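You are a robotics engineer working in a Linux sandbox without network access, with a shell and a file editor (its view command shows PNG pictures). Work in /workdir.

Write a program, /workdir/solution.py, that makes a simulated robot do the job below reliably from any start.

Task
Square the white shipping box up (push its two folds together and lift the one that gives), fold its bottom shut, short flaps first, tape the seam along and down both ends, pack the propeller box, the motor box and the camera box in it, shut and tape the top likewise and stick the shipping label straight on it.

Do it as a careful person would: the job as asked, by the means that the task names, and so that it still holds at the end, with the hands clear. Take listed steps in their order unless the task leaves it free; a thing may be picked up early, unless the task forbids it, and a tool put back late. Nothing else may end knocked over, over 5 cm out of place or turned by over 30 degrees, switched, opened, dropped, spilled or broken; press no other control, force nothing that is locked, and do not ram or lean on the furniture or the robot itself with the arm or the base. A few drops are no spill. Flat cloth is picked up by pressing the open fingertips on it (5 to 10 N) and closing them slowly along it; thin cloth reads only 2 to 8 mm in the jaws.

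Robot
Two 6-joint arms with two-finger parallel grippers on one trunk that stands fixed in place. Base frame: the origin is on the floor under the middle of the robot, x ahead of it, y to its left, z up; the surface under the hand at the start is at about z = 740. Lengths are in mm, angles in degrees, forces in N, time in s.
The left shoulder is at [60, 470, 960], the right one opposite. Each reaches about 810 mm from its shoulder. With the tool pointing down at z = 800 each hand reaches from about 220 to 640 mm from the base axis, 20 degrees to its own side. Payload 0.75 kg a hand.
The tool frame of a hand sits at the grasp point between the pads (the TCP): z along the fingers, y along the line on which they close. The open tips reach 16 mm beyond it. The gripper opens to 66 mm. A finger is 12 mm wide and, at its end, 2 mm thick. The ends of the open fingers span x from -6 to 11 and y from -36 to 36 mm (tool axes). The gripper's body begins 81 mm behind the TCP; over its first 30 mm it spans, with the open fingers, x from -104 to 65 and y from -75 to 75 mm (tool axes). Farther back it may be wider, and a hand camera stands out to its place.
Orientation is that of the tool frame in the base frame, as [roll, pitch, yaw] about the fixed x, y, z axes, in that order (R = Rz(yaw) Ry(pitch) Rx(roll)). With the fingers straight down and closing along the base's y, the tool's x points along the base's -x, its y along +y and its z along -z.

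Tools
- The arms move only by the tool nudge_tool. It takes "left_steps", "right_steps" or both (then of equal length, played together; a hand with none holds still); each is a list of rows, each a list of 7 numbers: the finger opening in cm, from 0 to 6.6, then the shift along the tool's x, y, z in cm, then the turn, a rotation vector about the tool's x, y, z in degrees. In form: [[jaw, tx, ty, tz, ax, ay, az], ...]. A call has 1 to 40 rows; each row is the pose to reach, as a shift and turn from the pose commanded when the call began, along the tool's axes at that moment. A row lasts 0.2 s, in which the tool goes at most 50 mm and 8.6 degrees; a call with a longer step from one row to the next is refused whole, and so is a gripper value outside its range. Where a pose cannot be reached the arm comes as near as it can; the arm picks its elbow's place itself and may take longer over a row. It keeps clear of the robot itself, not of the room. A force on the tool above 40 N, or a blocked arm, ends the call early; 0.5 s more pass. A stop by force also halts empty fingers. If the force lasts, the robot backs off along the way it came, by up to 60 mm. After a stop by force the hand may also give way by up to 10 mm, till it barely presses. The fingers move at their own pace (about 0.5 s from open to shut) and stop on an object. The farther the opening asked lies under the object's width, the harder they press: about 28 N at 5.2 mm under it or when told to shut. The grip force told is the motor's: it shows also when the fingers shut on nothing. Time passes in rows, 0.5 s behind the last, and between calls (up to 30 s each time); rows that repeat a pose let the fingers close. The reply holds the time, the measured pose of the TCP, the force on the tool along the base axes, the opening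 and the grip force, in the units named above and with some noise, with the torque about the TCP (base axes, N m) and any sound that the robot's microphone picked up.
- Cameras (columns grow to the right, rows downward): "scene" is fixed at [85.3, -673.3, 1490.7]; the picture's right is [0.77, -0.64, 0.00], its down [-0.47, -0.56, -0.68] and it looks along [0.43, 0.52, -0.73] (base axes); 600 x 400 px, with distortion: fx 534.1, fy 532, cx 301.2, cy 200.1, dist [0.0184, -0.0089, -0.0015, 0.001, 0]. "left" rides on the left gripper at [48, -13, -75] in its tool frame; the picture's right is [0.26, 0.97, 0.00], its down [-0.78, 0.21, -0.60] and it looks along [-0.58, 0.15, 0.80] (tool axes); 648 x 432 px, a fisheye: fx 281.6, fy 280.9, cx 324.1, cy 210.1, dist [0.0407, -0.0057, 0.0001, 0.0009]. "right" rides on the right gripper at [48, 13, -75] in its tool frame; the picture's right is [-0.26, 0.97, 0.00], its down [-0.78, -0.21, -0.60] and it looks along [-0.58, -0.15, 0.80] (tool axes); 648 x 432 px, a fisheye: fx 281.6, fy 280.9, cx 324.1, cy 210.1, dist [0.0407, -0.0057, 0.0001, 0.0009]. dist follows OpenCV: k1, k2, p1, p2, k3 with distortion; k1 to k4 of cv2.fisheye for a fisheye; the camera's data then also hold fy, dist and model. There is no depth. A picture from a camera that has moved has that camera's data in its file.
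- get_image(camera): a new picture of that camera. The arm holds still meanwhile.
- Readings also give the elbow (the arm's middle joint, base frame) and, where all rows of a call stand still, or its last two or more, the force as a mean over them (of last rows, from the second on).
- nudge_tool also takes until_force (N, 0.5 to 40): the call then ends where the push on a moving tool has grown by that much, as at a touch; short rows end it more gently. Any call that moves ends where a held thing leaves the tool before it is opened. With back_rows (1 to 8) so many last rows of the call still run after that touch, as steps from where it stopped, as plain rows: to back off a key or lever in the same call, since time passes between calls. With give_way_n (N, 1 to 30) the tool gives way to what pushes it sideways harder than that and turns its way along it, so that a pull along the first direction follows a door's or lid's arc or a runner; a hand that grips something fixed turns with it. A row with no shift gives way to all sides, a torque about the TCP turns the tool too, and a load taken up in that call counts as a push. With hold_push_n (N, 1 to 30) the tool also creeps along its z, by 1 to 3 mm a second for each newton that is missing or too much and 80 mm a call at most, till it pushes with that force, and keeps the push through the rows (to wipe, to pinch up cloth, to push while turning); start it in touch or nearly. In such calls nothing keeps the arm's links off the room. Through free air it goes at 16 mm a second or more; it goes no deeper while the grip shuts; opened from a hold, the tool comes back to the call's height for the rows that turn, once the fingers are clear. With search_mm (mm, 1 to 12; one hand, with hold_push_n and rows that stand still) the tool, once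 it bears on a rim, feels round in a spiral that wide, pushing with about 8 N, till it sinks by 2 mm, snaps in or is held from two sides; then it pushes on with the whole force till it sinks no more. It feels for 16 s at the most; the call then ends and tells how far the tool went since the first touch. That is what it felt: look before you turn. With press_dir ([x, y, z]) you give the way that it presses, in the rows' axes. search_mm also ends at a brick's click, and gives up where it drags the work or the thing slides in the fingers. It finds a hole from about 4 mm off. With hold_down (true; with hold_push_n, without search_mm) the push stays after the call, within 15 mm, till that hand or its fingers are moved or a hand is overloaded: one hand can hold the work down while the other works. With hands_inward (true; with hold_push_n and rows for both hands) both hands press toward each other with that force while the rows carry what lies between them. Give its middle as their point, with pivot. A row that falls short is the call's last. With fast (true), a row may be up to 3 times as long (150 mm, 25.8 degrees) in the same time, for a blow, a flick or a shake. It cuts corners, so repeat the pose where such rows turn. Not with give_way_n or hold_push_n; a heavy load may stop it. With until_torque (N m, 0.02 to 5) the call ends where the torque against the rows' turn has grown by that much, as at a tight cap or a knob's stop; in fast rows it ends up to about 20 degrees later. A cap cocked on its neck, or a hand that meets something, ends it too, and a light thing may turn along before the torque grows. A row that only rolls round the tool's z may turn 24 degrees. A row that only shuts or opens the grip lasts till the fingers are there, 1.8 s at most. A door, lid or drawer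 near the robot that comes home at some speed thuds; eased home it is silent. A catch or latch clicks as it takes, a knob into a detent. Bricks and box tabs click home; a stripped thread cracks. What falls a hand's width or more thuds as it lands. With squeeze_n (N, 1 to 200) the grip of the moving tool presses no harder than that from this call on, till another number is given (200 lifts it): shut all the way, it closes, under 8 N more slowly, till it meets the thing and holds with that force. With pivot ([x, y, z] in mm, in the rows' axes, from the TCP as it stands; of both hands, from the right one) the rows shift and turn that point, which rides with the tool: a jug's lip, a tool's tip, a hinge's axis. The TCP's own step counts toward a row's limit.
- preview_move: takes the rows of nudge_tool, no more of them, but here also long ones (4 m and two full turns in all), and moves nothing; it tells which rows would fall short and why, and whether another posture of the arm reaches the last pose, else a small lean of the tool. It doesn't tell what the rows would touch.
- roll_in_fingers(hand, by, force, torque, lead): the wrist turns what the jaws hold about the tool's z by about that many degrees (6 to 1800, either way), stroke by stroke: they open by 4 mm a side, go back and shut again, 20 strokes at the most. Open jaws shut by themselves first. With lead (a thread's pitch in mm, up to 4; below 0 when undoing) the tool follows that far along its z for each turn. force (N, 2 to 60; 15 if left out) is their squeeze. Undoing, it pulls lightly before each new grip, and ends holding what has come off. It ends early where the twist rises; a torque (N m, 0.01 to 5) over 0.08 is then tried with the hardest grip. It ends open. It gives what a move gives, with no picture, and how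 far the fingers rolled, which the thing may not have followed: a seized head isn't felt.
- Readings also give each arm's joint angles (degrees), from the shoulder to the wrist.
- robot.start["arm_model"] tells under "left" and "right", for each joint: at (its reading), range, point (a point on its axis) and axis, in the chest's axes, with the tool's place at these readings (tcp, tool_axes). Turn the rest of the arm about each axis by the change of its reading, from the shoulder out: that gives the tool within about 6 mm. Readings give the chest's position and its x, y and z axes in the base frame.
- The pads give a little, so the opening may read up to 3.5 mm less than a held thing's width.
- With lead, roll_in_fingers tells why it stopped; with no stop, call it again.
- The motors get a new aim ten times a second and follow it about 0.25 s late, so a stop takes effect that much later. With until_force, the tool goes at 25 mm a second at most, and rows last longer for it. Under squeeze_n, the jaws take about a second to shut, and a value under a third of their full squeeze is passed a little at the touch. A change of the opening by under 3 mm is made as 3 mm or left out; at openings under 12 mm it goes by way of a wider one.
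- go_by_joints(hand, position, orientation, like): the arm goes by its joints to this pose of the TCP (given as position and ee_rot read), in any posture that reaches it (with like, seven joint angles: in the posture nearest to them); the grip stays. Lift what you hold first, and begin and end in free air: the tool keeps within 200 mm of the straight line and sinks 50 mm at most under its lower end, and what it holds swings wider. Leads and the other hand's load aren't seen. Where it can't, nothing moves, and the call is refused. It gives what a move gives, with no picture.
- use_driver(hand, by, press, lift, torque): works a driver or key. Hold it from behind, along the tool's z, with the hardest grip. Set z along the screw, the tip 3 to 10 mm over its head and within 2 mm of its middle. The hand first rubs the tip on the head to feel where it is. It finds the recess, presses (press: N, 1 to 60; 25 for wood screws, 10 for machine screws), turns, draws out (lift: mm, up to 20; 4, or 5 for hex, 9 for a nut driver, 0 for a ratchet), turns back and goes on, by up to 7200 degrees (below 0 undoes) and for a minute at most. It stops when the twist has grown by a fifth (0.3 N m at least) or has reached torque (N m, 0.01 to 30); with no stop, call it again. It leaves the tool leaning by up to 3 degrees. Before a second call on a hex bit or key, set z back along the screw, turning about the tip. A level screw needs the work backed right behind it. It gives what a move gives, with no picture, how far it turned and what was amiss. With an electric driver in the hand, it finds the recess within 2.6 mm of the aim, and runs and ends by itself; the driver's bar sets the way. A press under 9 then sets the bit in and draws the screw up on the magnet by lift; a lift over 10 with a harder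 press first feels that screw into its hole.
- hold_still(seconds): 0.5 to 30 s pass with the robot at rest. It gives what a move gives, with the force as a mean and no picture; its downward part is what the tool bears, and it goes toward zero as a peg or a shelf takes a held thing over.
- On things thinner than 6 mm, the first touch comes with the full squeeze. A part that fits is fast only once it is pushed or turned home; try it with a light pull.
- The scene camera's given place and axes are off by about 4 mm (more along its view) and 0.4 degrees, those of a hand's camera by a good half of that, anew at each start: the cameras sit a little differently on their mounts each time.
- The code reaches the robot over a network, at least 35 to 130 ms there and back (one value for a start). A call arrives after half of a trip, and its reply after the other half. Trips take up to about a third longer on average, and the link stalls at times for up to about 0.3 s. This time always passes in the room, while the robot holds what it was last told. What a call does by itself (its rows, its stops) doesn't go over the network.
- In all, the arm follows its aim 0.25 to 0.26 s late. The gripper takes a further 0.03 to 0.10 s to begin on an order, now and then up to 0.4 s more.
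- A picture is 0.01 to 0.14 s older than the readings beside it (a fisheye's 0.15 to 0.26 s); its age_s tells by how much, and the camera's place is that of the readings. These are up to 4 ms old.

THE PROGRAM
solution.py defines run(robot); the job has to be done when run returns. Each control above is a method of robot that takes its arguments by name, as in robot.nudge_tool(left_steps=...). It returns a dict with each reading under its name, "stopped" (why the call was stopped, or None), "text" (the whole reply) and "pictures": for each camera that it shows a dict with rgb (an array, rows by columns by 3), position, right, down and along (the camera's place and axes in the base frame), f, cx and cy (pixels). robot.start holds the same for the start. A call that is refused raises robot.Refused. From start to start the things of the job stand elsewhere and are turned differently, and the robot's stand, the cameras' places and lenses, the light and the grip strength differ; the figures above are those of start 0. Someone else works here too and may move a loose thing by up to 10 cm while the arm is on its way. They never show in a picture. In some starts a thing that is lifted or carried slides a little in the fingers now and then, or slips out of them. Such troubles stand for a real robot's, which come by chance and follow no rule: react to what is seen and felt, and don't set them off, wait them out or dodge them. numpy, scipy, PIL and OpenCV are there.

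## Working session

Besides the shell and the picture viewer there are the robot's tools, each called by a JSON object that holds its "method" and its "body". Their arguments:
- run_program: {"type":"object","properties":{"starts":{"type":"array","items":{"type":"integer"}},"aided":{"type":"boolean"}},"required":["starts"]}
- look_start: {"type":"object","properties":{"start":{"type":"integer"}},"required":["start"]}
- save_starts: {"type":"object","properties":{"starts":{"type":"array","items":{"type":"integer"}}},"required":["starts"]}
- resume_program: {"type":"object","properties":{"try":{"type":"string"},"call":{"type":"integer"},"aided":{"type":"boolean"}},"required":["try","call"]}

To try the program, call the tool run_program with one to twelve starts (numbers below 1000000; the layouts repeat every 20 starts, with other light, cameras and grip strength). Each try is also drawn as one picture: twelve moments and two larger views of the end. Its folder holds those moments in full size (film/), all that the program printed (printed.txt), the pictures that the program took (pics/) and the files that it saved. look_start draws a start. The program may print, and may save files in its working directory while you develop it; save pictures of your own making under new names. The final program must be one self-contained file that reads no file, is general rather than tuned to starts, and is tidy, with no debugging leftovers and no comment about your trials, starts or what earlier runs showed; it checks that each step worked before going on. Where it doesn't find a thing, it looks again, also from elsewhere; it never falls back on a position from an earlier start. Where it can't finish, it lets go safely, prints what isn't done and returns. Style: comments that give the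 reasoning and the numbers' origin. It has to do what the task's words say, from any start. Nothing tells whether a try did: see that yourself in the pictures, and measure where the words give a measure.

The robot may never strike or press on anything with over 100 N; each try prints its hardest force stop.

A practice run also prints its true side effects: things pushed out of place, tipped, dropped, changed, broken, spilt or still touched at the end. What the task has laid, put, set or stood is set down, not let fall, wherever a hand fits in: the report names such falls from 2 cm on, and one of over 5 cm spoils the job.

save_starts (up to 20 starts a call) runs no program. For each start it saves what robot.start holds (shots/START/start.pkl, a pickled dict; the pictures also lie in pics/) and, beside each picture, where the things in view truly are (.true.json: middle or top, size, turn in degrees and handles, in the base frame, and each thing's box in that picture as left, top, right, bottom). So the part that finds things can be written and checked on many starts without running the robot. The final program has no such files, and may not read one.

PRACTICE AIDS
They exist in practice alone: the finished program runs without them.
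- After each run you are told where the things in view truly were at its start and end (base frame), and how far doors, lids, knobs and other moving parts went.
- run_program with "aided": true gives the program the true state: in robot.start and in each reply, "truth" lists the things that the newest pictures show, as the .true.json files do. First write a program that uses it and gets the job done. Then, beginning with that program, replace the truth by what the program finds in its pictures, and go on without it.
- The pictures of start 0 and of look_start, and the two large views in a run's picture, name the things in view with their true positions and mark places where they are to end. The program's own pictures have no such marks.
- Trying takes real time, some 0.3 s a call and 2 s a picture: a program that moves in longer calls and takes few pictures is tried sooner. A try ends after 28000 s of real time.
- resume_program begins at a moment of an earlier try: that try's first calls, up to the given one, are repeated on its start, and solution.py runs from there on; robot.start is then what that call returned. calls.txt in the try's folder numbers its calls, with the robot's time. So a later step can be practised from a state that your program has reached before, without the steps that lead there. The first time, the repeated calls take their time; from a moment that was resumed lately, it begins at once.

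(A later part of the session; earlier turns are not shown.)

```bash
cd /workdir && ls && ls src tools runs | head -150
```

```text
__pycache__
b.sh
pics
runs
shots
solution.py
src
start0
tools
v
runs:
002_start1
003_start0
004_start10
004_start13
005_start10
006_start10
007_start10
008_start10
009_start10
010_start10
011_start10
012_start10
013_start10
014_start10
015_start10
016_start10
017_start10
018_start10
019_start10
020_start10
020_start3
021_start10
022_start10
023_start10
024_start10
025_start10
026_start10
027_start10
028_start10
029_start10
030_start10
031_start10
032_start10
033_start10
034_start10
035_start10
036_start10
037_start10
038_start10
039_start10
040_start10
041_start10
042_start10
043_start10
044_start10
045_start10
046_start10
047_start10
048_start10
049_start10
050_start10

src:
acts0.py
acts1.py
bot.py
cal_known.py
dev0.py
dev1.py
dev2.py
e1.py
e10.py
e11.py
e12.py
e13.py
e14.py
e15.py
e16.py
e17.py
e18.py
e19.py
e2.py
e20.py
e21.py
e22.py
e23.py
e24.py
e25.py
e26.py
e27.py
e28.py
e29.py
e3.py
e30.py
e31.py
e32.py
e33.py
e34.py
e35.py
e4.py
e5.py
e6.py
e7.py
e8.py
e9.py
geo.py
gun0.py
plan.py
tapex.py

tools:
an1.py
an2.py
an3.py
an4.py
an5.py
an6.py
an7.py
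an8.py
an9.py
common.py
crop.sh
dry.py
flip.py
flip2.py
flip3.py
fr1.py
fr2.py
fr3.py
fr4.py
last.sh
maps.py
mont.py
plot.py
pr.sh
reach.py
tab.py
```

```bash
cd /workdir && cat src/geo.py src/bot.py
```

```text
import time
import cv2
import numpy as np
from scipy.optimize import least_squares
from scipy.spatial.transform import Rotation

X, Y, Z = np.eye(3)
HANDS = ("left", "right")
TABLE = 740.0


def vec(*v):
    return np.array(v, float)


def unit(v):
    v = np.asarray(v, float)
    return v / np.linalg.norm(v)


def rot(axis, deg):
    return cv2.Rodrigues(unit(axis) * np.radians(deg))[0]


def rotv(v):
    """Rotation matrix of a rotation vector in degrees."""
    return cv2.Rodrigues(np.radians(np.asarray(v, float)))[0]


def logr(R):
    return Rotation.from_matrix(R).as_rotvec(degrees=True)


def pose(p=(0, 0, 0), R=None):
    T = np.eye(4)
    T[:3, 3] = p
    if R is not None:
        T[:3, :3] = R
    return T


def inv(T):
    return pose(-T[:3, :3].T @ T[:3, 3], T[:3, :3].T)


def apply(T, pts):
    return np.asarray(pts, float) @ T[:3, :3].T + T[:3, 3]


def axes_zx(z, x):
    z = unit(z)
    x = unit(np.asarray(x, float) - z * np.dot(x, z))
    return np.column_stack([x, np.cross(z, x), z])


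def blend(A, B, s):
    return pose(A[:3, 3] + s * (B[:3, 3] - A[:3, 3]),
                A[:3, :3] @ rotv(s * logr(A[:3, :3].T @ B[:3, :3])))


def gap(A, B):
    """Distance (mm) and angle (degrees) between two poses."""
    return (np.linalg.norm(A[:3, 3] - B[:3, 3]),
            np.linalg.norm(logr(A[:3, :3].T @ B[:3, :3])))


def shifted(T, d):
    return pose(T[:3, 3] + np.asarray(d, float), T[:3, :3])


def wrap(a, period=360.0):
    return (a + period / 2) % period - period / 2


# Link lengths as they follow from robot.start["arm_model"]; the left arm is the right one's mirror.
SHOULDER = {"left": vec(60, 470, 960), "right": vec(60, -470, 960)}
MIRROR = {"left": vec(-1, 1, 1, -1, 1, -1), "right": np.ones(6)}
UPPER, FORE, HAND = vec(59.55, 0, 300), 300.0, 199.7
# The joints' ranges less a reserve for sag, friction and zero errors; elbow and wrist stay clear of being straight.
Q_MIN, Q_MAX = vec(-120, -95, 22, -168, 10, -168), vec(120, 68, 168, 168, 121, 168)


def ry(deg):
    c, s = np.cos(np.radians(deg)), np.sin(np.radians(deg))
    return np.array([[c, 0, s], [0, 1, 0], [-s, 0, c]])


def rz(deg):
    c, s = np.cos(np.radians(deg)), np.sin(np.radians(deg))
    return np.array([[c, -s, 0], [s, c, 0], [0, 0, 1]])


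def chain(hand, q):
    """Tool pose, and a point on and the direction of each joint's axis."""
    R1 = rz(q[0])
    R2 = R1 @ ry(q[1])
    R3 = R2 @ ry(q[2])
    R4 = R3 @ rz(q[3])
    R6 = R4 @ ry(q[4]) @ rz(q[5])
    s = SHOULDER[hand]
    e = s + R2 @ UPPER
    w = e + R3[:, 2] * FORE
    return (pose(w + R6[:, 2] * HAND, R6), np.array([s, s, e, w, w, w]),
            np.array([Z, R1[:, 1], R1[:, 1], R3[:, 2], R4[:, 1], R6[:, 2]]))


def fk(hand, q):
    return chain(hand, q)[0]


def ik(hand, T, flipped=False):
    """Elbow-up joint angles for a tool pose. The wrist bends one way only, so no path crosses its singularity."""
    w = T[:3, 3] - T[:3, 2] * HAND - SHOULDER[hand]
    q1 = np.degrees(np.arctan2(w[1], w[0]))
    d, a = np.linalg.norm(w), np.linalg.norm(UPPER)
    bend = np.arccos(np.clip((d * d - a * a - FORE ** 2) / (2 * a * FORE), -1, 1))
    lean = np.arctan2(np.hypot(w[0], w[1]), w[2]) - np.arctan2(FORE * np.sin(bend), a + FORE * np.cos(bend))
    off = np.arctan2(UPPER[0], UPPER[2])
    q2, q3 = np.degrees(lean - off), np.degrees(bend + off)
    W = (rz(q1) @ ry(q2 + q3)).T @ T[:3, :3]
    sign = -1 if flipped else 1
    q4 = np.degrees(np.arctan2(sign * W[1, 2], sign * W[0, 2]))
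    q5 = sign * np.degrees(np.arccos(np.clip(W[2, 2], -1, 1)))
    V = (rz(q4) @ ry(q5)).T @ W
    return vec(q1, q2, q3, q4, q5, np.degrees(np.arctan2(V[1, 0], V[0, 0])))


def project(cam, pose_cam, pts):
    """Pixels of base-frame points; NaN for those that the lens does not show."""
    p = apply(inv(pose_cam), np.atleast_2d(pts))
    k = cam["dist"]
    if cam["model"] == "fisheye":
        r = np.maximum(np.hypot(p[:, 0], p[:, 1]), 1e-9)
        t = np.arctan2(r, p[:, 2])
        t2 = t * t
        s = t * (1 + t2 * (k[0] + t2 * (k[1] + t2 * (k[2] + t2 * k[3])))) / r
        x, y = p[:, 0] * s, p[:, 1] * s
    else:
        z = np.maximum(p[:, 2], 1.0)
        a, b = np.clip(p[:, 0] / z, -1.5, 1.5), np.clip(p[:, 1] / z, -1.5, 1.5)
        r2 = a * a + b * b
        s = 1 + r2 * (k[0] + r2 * (k[1] + r2 * k[4]))
        x = a * s + 2 * k[2] * a * b + k[3] * (r2 + 2 * a * a)
        y = b * s + k[2] * (r2 + 2 * b * b) + 2 * k[3] * a * b
    return np.column_stack([cam["f"] * x + cam["cx"], cam["fy"] * y + cam["cy"]])


def rays(cam, pose_cam, px):
    px = np.asarray(px, float).reshape(-1, 1, 2)
    K = np.array([[cam["f"], 0, cam["cx"]], [0, cam["fy"], cam["cy"]], [0, 0, 1]])
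    undistort = cv2.fisheye.undistortPoints if cam["model"] == "fisheye" else cv2.undistortPoints
    n = undistort(px, K, np.asarray(cam["dist"], float)).reshape(-1, 2)
    d = np.column_stack([n, np.ones(len(n))])
    return d / np.linalg.norm(d, axis=1, keepdims=True) @ pose_cam[:3, :3].T


def told_pose(cam):
    R = np.column_stack([cam["right"], cam["down"], cam["along"]])
    u, _, vt = np.linalg.svd(R)
    return pose(cam["position"], u @ vt)




# A joint comes to rest short of its command: by its friction in the way it last turned, and by
# what its soft drive yields to a torque. Both were measured on the arms (degrees; degrees per N m).
FRICTION = vec(0.15, 0.5, 0.42, 0.19, 0.26, 0.2)
FRICTION_PER_NM = vec(0, 0.088, 0, 0, 0, 0)
YIELD_PER_NM = vec(0.3, 0.205, 0.085, 0.54, 0.25, 1.1)


def joint_torques(points, axes, at, force, last=5):
    """Torques (N m) that a force at a point puts on the joints up to `last`."""
    torques = np.einsum("ij,ij->i", np.cross(at - points, force), axes) / 1000
    torques[last + 1:] = 0
    return torques


class Arm:
    """One arm. Poses are true ones: the readings corrected by the joints' zero errors and the base's shift."""

    def __init__(self, hand):
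        self.hand = hand
        self.zero, self.base = np.zeros(6), np.zeros(3)
        self.q = self.cmd = self.goal = None
        self.way, self.trim, self.push = np.zeros(6), np.zeros(6), np.zeros(3)
        self.load, self.tip = None, np.zeros(3)
        self.jaw = 66.0

    def read(self, reply):
        h = self.hand
        self.told = pose(reply[h + "_position"], Rotation.from_euler("xyz", reply[h + "_ee_rot"], degrees=True).as_matrix())
        self.q = ik(h, self.told, flipped=reply[h + "_joint angles"][5] < 0)
        self.opening = reply[h + "_finger_gap"]

    def pose_at(self, q):
        return shifted(fk(self.hand, q + self.zero), self.base)

    def joints_at(self, T):
        return ik(self.hand, shifted(T, -self.base)) - self.zero

    @property
    def pose(self):
        return self.pose_at(self.q)

    def command(self, q, before, push):
        """The pose to command so that the joints come from `before` to q, pressing with `push` there."""
        self.way = np.where(np.abs(q - before) > 0.03, np.sign(q - before), self.way)
        T, points, axes = chain(self.hand, q)
        torque = sum(joint_torques(points, axes, at, -9.81 * kg * Z, last) for at, kg, last in (
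            ((points[1] + points[2]) / 2, 0.8, 1), ((points[2] + points[3]) / 2, 0.7, 2),
            (apply(T, [-12, 0, -110]), 0.9, 5)))
        torque -= joint_torques(points, axes, apply(T, self.tip), push)
        if self.load:
            torque += joint_torques(points, axes, apply(T, self.load[1]), -9.81 * self.load[0] * Z)
        friction = FRICTION + FRICTION_PER_NM * np.abs(torque)
        return fk(self.hand, q + self.way * friction - YIELD_PER_NM * torque + self.trim)


def subdivide(starts, paths, step, turn):
    """Cuts the hands' paths alike into pieces of at most `step` mm and `turn` degrees."""
    before, rows = dict(starts), {h: [] for h in paths}
    for k in range(len(next(iter(paths.values())))):
        n = max(int(np.ceil(max(np.array(gap(before[h], paths[h][k])) / [step, turn]) - 1e-6)) for h in paths) or 1
        for h in paths:
            rows[h] += [blend(before[h], paths[h][k], (i + 1) / n) for i in range(n)]
            before[h] = paths[h][k]
    return rows


class Bot:
    def __init__(self, robot):
        self.robot = robot
        self.left, self.right = Arm("left"), Arm("right")
        self.arms = {"left": self.left, "right": self.right}
        self.read(robot.start)

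    def read(self, reply):
        self.reply = reply
        for arm in self.arms.values():
            arm.read(reply)

    def take_over(self, *hands):
        """Rows count from the commanded pose, which no reading tells: command one that holds the arm where it is."""
        for h in hands:
            arm = self.arms[h]
            arm.way, arm.trim, arm.push = np.zeros(6), np.zeros(6), np.zeros(3)
            arm.cmd = arm.command(arm.q, arm.q, arm.push)
            try:
                self.read(self.robot.go_by_joints(
                    hand=h, position=arm.cmd[:3, 3].tolist(), like=np.insert(arm.q * MIRROR[h], 2, 0).tolist(),
                    orientation=Rotation.from_matrix(arm.cmd[:3, :3]).as_euler("xyz", degrees=True).tolist()))
            except self.robot.Refused as why:
                print("could not take the", h, "arm over:", why)
            arm.goal = arm.pose

    def send(self, commands, wait=1, **options):
        """Plays commanded poses. False if the robot stopped on the way."""
        rows = subdivide({h: self.arms[h].cmd for h in commands}, commands, 49, 8.5)
        rows = {h: r + r[-1:] * wait for h, r in rows.items()}
        for first in range(0, len(next(iter(rows.values()))), 40):
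            steps = {}
            for h in rows:
                arm = self.arms[h]
                shifts = [inv(arm.cmd) @ T for T in rows[h][first:first + 40]]
                steps[h + "_steps"] = [[arm.jaw / 10, *(D[:3, 3] / 10).tolist(), *logr(D[:3, :3]).tolist()] for D in shifts]
                arm.cmd = rows[h][first:first + 40][-1]
            self.read(self.robot.nudge_tool(**steps, **options))
            if self.reply["stopped"]:
                self.take_over(*rows)
                return False
        return True

    def follow(self, joint_rows, push=None, keep_trim=False, **options):
        """Takes the arms through rows of joint angles; `push` is reached within the first three rows."""
        commands = {}
        for h, rows in joint_rows.items():
            arm, wanted = self.arms[h], np.asarray((push or {}).get(h, np.zeros(3)), float)
            if not keep_trim:
                arm.trim = np.zeros(6)
            before, commands[h] = arm.q, []
            for k, q in enumerate(rows):
                share = min(1.0, (k + 1) / min(3, len(rows)))
                commands[h].append(arm.command(q, before, arm.push + share * (wanted - arm.push)))
                before = np.where(np.abs(q - before) > 0.03, q, before)
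            arm.goal, arm.push = arm.pose_at(rows[-1]), wanted
        return self.send(commands, **options)

    def move(self, left=None, right=None, step=25, turn=6, **options):
        """Moves the hands on straight lines through one pose each, or lists of as many poses."""
        paths = {h: p if isinstance(p, list) else [p] for h, p in zip(HANDS, (left, right)) if p is not None}
        rows = subdivide({h: self.arms[h].goal for h in paths}, paths, step, turn)
        return self.follow({h: [self.arms[h].joints_at(T) for T in rows[h]] for h in rows}, **options)

    def settle(self, *hands, tolerance=1.0, tries=5):
        """In free air: trims the command until the hands are where they were sent."""
        for _ in range(tries):
            commands = {}
            for h in hands:
                arm = self.arms[h]
                far, turned = gap(arm.pose, arm.goal)
                if far > tolerance or turned > 0.7 * tolerance:
                    q = arm.joints_at(arm.goal)
                    short = q - arm.q
                    arm.trim = arm.trim + np.where(short * arm.way > 0, 0.9, 0.4) * short * (np.abs(short) > 0.03)
                    commands[h] = [arm.command(q, arm.q, arm.push)]
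            if not commands:
                break
            self.send(commands, wait=0)

    def grip(self, left=None, right=None, **options):
        """Sets the jaws' openings (mm) with the hands still."""
        commands = {}
        for h, opening in zip(HANDS, (left, right)):
            if opening is not None:
                self.arms[h].jaw = opening
                commands[h] = [self.arms[h].cmd]
        self.send(commands, wait=2, **options)
```

```bash
cd /workdir && cat src/plan.py src/dev2.py
```

```text
class GiveUp(Exception):
    """A step cannot be done."""


def block(centre, yaw, size):
    return pose(centre, rz(yaw)), np.asarray(size, float) / 2


def leaflet_blocks(foot):
    """The leaflet's roof shape (193 deep, 420 wide, 265 high) as a stack of ever thinner slabs."""
    return [(foot @ pose([0, 0, 265 * (k + 0.5) / 6]), vec(96.5 * (1 - k / 6), 210, 265 / 12)) for k in range(6)]


def hand_balls(opening):
    """Balls (x, y, z, radius; tool axes) that cover rail, motor, camera, its bracket, wrist and fingers."""
    balls = [(0, y, -89, 24) for y in range(-56, 57, 28)]
    balls += [(-13, 0, -122, 35), (55, 13, -82, 18), (55, -13, -82, 18), (-50, 0, -120, 25),
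              (-97, -22, -118, 30), (-97, 22, -118, 30), (-5, 0, -165, 38), (0, 0, -205, 38)]
    for side in (1, -1):
        y = side * opening / 2
        balls += [(3, y + side * 2, 11, 5), (2, y + side * 5, -2, 9), (1, y + side * 9, -22, 16), (0, y + side * 13, -48, 25)]
    return np.array(balls, float)


def ball_gaps(balls, blocks):
    """Distance of each ball from the nearest block."""
    if not blocks:
        return np.full(len(balls), np.inf)
    frames, halves = np.array([b[0] for b in blocks]), np.array([b[1] for b in blocks])
    local = np.einsum("kji,knj->kni", frames[:, :3, :3], balls[None, :, :3] - frames[:, None, :3, 3])
    out = np.abs(local) - halves[:, None]
    distance = np.linalg.norm(np.maximum(out, 0), axis=2) + np.minimum(out.max(axis=2), 0)
    return distance.min(axis=0) - balls[:, 3]


class Mover(Bot):
    """Adds free travel that keeps clear of the room and of the other arm."""

    def __init__(self, robot):
        super().__init__(robot)
        # Table, the robot's own plate, the mast on it and the two arm bases.
        self.things = {"room": [block([500, 0, TABLE - 500], 0, [3000, 3000, 1000]), block([-115, 0, 783], 0, [600, 1400, 100]),
                                block([-150, 0, 1300], 0, [150, 200, 1000])]}
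        self.held = {h: np.zeros((0, 4)) for h in HANDS}
        self.chance = np.random.default_rng(0)

    def balls(self, hand, q):
        arm = self.arms[hand]
        T, points, _ = chain(hand, q + arm.zero)
        local = np.vstack([hand_balls(max(arm.opening, arm.jaw)), self.held[hand]])
        along = np.linspace(0, 1, 7)[:, None]
        links = np.vstack([points[1] + along[2:] * (points[2] - points[1]), points[2] + along[1:] * (points[3] - points[2])])
        balls = np.vstack([np.column_stack([apply(T, local[:, :3]), local[:, 3]]), np.column_stack([links, np.full(len(links), 36)])])
        balls[:, :3] += arm.base
        return balls

    def clearance(self, hand, q, other=None, without=()):
        """Least distance of an arm from the things, from its own base and from the other arm (at `other`, if given)."""
        if (q < Q_MIN).any() or (q > Q_MAX).any():
            return -99.0
        mate = HANDS[hand == "left"]
        balls, theirs = self.balls(hand, q), self.balls(mate, self.arms[mate].q if other is None else other)
        blocks = [b for name, group in self.things.items() if name not in without for b in group]
        apart = np.linalg.norm(balls[:, None, :3] - theirs[None, :, :3], axis=2) - balls[:, 3:] - theirs[:, 3]
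        base = ball_gaps(balls[:-11], [block(SHOULDER[hand] - 50 * Z, 0, [150, 150, 200])])
        return min(ball_gaps(balls, blocks).min(), apart.min() - 12, base.min())

    def route(self, hand, goal, margin=22.0, without=()):
        """Joint-space waypoints to `goal`; near its ends a route need be no clearer than the ends are."""
        start = self.arms[hand].q
        ends = [(q, self.clearance(hand, np.clip(q, Q_MIN, Q_MAX), without=without)) for q in (start, goal)]
        weights = vec(1, 1, 0.8, 0.35, 0.4, 0.25)

        def free(a, b):
            n = int(np.abs((b - a) * weights).sum() / 2.0) + 1
            for k in sorted(range(1, n + 1), key=lambda k: (k * 0.618) % 1):
                q = a + (b - a) * k / n
                need = min([margin] + [room - 1.5 + 1.2 * np.abs((q - end) * weights).sum() for end, room in ends])
                if self.clearance(hand, np.clip(q, Q_MIN, Q_MAX), without=without) < need:
                    return False
            return True

        if free(start, goal):
            return [start, goal]
        # Two trees grow toward each other from both ends (RRT-Connect), then the path is cut short.
        low = np.maximum(np.minimum(start, goal) - vec(30, 45, 45, 40, 40, 25), Q_MIN)
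        high = np.minimum(np.maximum(start, goal) + vec(30, 15, 45, 40, 40, 25), Q_MAX)
        trees = [[(start, None)], [(goal, None)]]
        for count in range(1500):
            grow, meet = trees[count % 2], trees[1 - count % 2]
            sample = self.chance.uniform(low, high)
            near = min(grow, key=lambda node: np.abs((node[0] - sample) * weights).sum())
            reach = self.chance.uniform(4, 40) / np.abs((near[0] - sample) * weights).sum()
            new = (near[0] + min(reach, 1) * (sample - near[0]), near)
            if not free(near[0], new[0]):
                continue
            grow.append(new)
            mate = min(meet, key=lambda node: np.abs((node[0] - new[0]) * weights).sum())
            if free(new[0], mate[0]):
                halves = [[], []]
                for node, half in zip((new, mate), halves):
                    while node:
                        half.append(node[0])
                        node = node[1]
                path = halves[count % 2][::-1] + halves[1 - count % 2]
                for _ in range(30):
                    if len(path) > 2:
                        i, j = sorted(self.chance.choice(len(path) - 1, 2, replace=False))
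                        a, b = (path[k] + self.chance.uniform() * (path[k + 1] - path[k]) for k in (i, j))
                        if free(a, b):
                            path = path[:i + 1] + [a, b] + path[j + 1:]
                return path
        raise GiveUp(f"no free way for the {hand} arm")

    def travel(self, hand, T, step=35, turn=7, without=(), **options):
        arm = self.arms[hand]
        goal = arm.joints_at(T)
        if gap(arm.pose_at(goal), T)[0] > 1 or (goal < Q_MIN).any() or (goal > Q_MAX).any():
            raise GiveUp(f"the {hand} arm cannot reach {T[:3, 3].round()} {goal.round()}")
        path = self.route(hand, goal, without=without)
        fine = [a + (b - a) * s for a, b in zip(path, path[1:]) for s in np.linspace(0, 1, int(np.abs(b - a).max()) + 2)[1:]]
        rows, last = [], fk(hand, arm.q)
        for q, after in zip(fine, fine[1:]):
            far, turned = gap(last, fk(hand, after))
            if far > step or turned > turn or np.abs(after - (rows[-1] if rows else arm.q)).max() > 9:
                rows.append(q)
                last = fk(hand, q)
        return self.follow({hand: rows + [goal]}, **options)


import pickle
_out = open('out.txt', 'w')
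_print = print
def print(*a):
    _print(*a, file=_out, flush=True)
np.set_printoptions(precision=1, suppress=True, linewidth=200)
KNOWN={10: {'left': [1.66,-0.51,0.55,-5.38,-1.62,-1.7, -3.3,3.7,-0.3], 'right': [0.15,-0.3,0.6,-0.6,0.73,1.5, 5.2,0.9,0]}}
class Count:
    def __init__(s, r): s.r = r; s.start = r.start; s.n = 0; s.Refused = r.Refused
    def __getattr__(s, k):
        f = getattr(s.r, k)
        def g(**kw):
            s.n += 1; r = f(**kw)
            extra = [l for l in r.get('text', '').split('\n') if l and not l.startswith(('t:', 'left_', 'right_', 'chest', 'left joints', 'right joints', 'stopped in')) and 'stops so far' not in l] if k != 'get_image' else []
            if r.get('stopped') or extra: print('call', s.n, 'STOP', (r.get('stopped') or '')[:110], [e[:140] for e in extra])
            return r
        return g
class Dev(Mover):
    def __init__(s, robot, cal=KNOWN[10], state=None):
        super().__init__(Count(robot)); s.log = []; s.truth = {}; s.things.update(leaflet=leaflet_blocks(pose([774, -245, 740], rz(0))), feeder=[block([541, 85, 778], 0, [130, 125, 76])], gun=[block([419, -566, 769], 10, [307, 125, 58])])
        for h, a in s.arms.items():
            a.zero, a.base = np.array(cal[h][:6]), np.array(cal[h][6:9])
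        if state is None: s.take_over(*HANDS)
        else:
            for h, d in pickle.load(open('/workdir/runs/%s/state%d.pkl' % state, 'rb')).items(): s.arms[h].__dict__.update(d)
            s.robot.n = state[1]
    @property
    def n(s): return s.robot.n
    def mark(s, tag=''):
        pickle.dump({h: a.__dict__ for h, a in s.arms.items()}, open('state%d.pkl' % s.n, 'wb')); print('MARK', s.n, tag)
    def follow(s, rows, **kw):
        for h, R in rows.items():
            a = s.arms[h]; q0 = a.q
            for q in R:
                if (q < Q_MIN-3).any() or (q > Q_MAX+2).any() or np.abs(q-q0).max() > 30: print('WARN', s.n, h, q0.round(), q.round(), a.pose_at(q)[:3, 3].round()); break
                q0 = q
        return super().follow(rows, **kw)
    def look(s, c='scene'):
        r = s.robot.get_image(camera=c); p = r['pictures'][c]; T = told_pose(p)
        if c != 'scene': T = s.arms[c].pose @ inv(s.arms[c].told) @ T
        s.truth = {x['name'].replace('white shipping ', ''): x for x in r.get('truth') or []}
        s.log.append(dict(n=s.n, cam=c, pic={k: v for k, v in p.items() if k != 'rgb'}, truth=s.truth, camT=T, q={h: a.q for h, a in s.arms.items()}, true={h: a.pose for h, a in s.arms.items()}))
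        p['T'] = T; return p
    def save(s): pickle.dump(s.log, open('log.pkl', 'wb'))
    def say(s, h, tag=''):
        r = s.reply; a = s.arms[h]; T = a.pose
        print(s.n, tag, h[0], 'p', T[:3, 3], 'err', T[:3, 3]-a.goal[:3, 3], logr(T[:3,:3]@a.goal[:3,:3].T), 'F', np.round(r.get(h+'_mean force', r[h+'_force'])), 'gap', a.opening)
    def box(s, tag='', cam='scene'):
        s.look(cam); t = s.truth; b = t.get('box', {})
        print(s.n, tag, 'BOX', b.get('centre'), b.get('yaw'), 'tilt', b.get('tilt'), 'in', t.get('box inside',{}).get('top'), ' '.join(''.join(w[0] for w in k.split()[1:3]).upper()+'=%.0f'%v['now'] for k, v in sorted(t.items()) if 'now' in v))
MOUNT = {'left': pose([48, -13, -75], axes_zx([-0.58, 0.15, 0.80], [0.26, 0.97, 0])),
         'right': pose([48, 13, -75], axes_zx([-0.58, -0.15, 0.80], [-0.26, 0.97, 0]))}
def down(p, yaw=0, tilt=0): return pose(p, rz(yaw) @ ry(180 - tilt))
def tool(p, z, x): return pose(p, axes_zx(z, x))
def lean(az, t): return rz(az) @ vec(np.sin(np.radians(t)), 0, -np.cos(np.radians(t)))
def tipx(p, z, x, xo=3.5, yo=0):
    R = axes_zx(z, x); return pose(np.asarray(p, float) - R @ [xo, yo, 16], R)
def view(h, eye, tgt, dn=-Z, off=-14):
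    eye = np.array(eye, float); z = unit(np.array(tgt, float) - eye)
    return pose(eye, axes_zx(z, np.cross(dn, z)) @ rot(X, off)) @ inv(MOUNT[h])
def pickplace(b, h, x, to, yaw2):
    b.arms[h].jaw = 66
    for dz in (130, 50):
        yaw = wrap(x['yaw'], 180 if x['name'] != 'motor box' else 90)
        if yaw < -80 and h == 'left': yaw += 180
        P = down(np.array(x['centre'])+[0,0,4], yaw); Q = down([*to, P[2,3]], yaw2)
        b.move(**{h: shifted(P,[0,0,dz])}); b.look(h); x = b.truth.get(x['name'], x)
    b.move(**{h: P}, step=10); b.grip(**{h: 0}); b.say(h)
    b.move(**{h: [shifted(P,[0,0,90]), shifted(Q,[0,0,90]), shifted(Q,[0,0,15])]}); b.move(**{h: Q}, step=5); b.grip(**{h: 66}); b.move(**{h: shifted(Q,[0,0,120])})
def ang(b):
    t = b.truth; return next((t[k]['now'] for k in ('box left wall', 'box right wall') if k in t), None)
def gunpose(p, az, phi):
    """roller centre at p, travel azimuth az, the surface below at angle phi in the gun"""
    t = rz(az) @ X
    return pose(p, np.column_stack([-Z, -t, np.cross(Z, t)]) @ rz(-phi))
GR = pose([-176, 34.5, -9], axes_zx(-Z, -X))   # tool in roller frame
def standing(b, cam='scene'):
    """centre, yaw of the long walls (direction B->A), corner angle of the box standing upside down"""
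    b.look(cam); t = b.truth; th = ang(b)
    print(b.n, {k[4:]: v['centre'] for k, v in t.items() if k.endswith('wall') or k == 'box'}, t.get('box', {}).get('yaw'), t.get('box', {}).get('tilt'))
    return t
def state(b, cam='scene'):
    """box frame (origin on the table; y along the long walls toward the left wall) and corner angle, from the truth"""
    b.look(cam); t = b.truth; th = ang(b); W = {k[4:] or 'front wall': np.array(v['centre'], float) for k, v in t.items() if k.endswith('wall') or k == 'box'}
    return W, th
def frame(b, cam='scene'):
    W, th = state(b, cam); t = b.truth
    if 'box' in t: R = rz(t['box']['yaw']+90); c = W['front wall'] + R @ (75*rz(th) @ -Y + 1.75*X + 3*Y)
    else: R = rz(np.degrees(np.arctan2(*(W['left wall']-W['right wall'])[[1, 0]]))-90); c = (W['left wall']+W['right wall'])/2
    print(b.n, 'frame', c, round(np.degrees(np.arctan2(R[1,0], R[0,0])), 1), th)
    return pose([c[0], c[1], 0], R), th
def rollerframe(g): return pose(g['centre'], rz(g['yaw'])) @ pose([137, -51, 0])
GUN_BALLS = np.array([[*apply(inv(GR), p), r] for p, r in [((-102+28*np.cos(a), 58+28*np.sin(a), 0), 36) for a in np.arange(0, 6.2, 1.05)] + [((0, 0, 12), 18), ((0, 0, -12), 18), ((-25, 15, 0), 32), ((-60, 20, 0), 30), ((-270, 34, 0), 20), ((-240, 34, 0), 20), ((-210, 34, 0), 20), ((-140, 34, 0), 20)]])
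def holdgun(b): b.right.load = (0.45, apply(inv(GR), [-105, 45, 0])); b.held['right'] = GUN_BALLS; b.things.pop('gun', None)
def gunrep(b, tag, cam='scene'):
    b.box(tag, cam); g = b.truth.get('blue tape gun'); I = inv(b.right.pose)
    if g: print('   gun', g['centre'], g['yaw'], g.get('tilt'), 'in tool', apply(I, g['centre']), 'nominal', apply(inv(GR), [-137, 51, 0]), 'handle', apply(I, g['handles'][0]))
    for k, v in b.truth.items():
        if 'tape' in k and 'gun' not in k: print(v)
def grasp(x, z, tau, flip=True):
    """tool in the roller frame; TCP at truth-frame (x, z), fingers leaning toward the head by tau"""
    return pose([x-137, 34.0, z], axes_zx(lean(0, tau), X if flip else -X))
def inhand(b, H0, cam='scene', tag=''):
    """tool in the roller frame, from the truth's centre and handle"""
    b.look(cam); g = b.truth['blue tape gun']; I = inv(b.right.pose); c, hd = apply(I, g['centre']), apply(I, g['handles'][0])
    R0 = H0[:3, :3].T; n0 = R0 @ unit([93.4, 17.3, 0]); n = unit(c-hd); w = np.cross(n0, n); R = rotv(np.degrees(w*np.arcsin(np.linalg.norm(w))/max(np.linalg.norm(w), 1e-9))) @ R0
    T = pose(c, R) @ pose([137, -51, 0]); D = H0 @ T; print(b.n, tag, 'roller off', D[:3, 3], 'turn', logr(D[:3, :3]), 'tcp', apply(inv(pose(c, R)), [0, 0, 0]), 'gap', b.right.opening, b.reply['right_grip_force'])
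    return inv(T)
def holdgun(b, H): 
    b.right.load = (0.45, apply(inv(H), [-115, 48, 0])); B = GUN_BALLS.copy(); B[:, :3] = apply(inv(H) @ GR, B[:, :3]); b.held['right'] = B; b.things.pop('gun', None)
DRY = False
```

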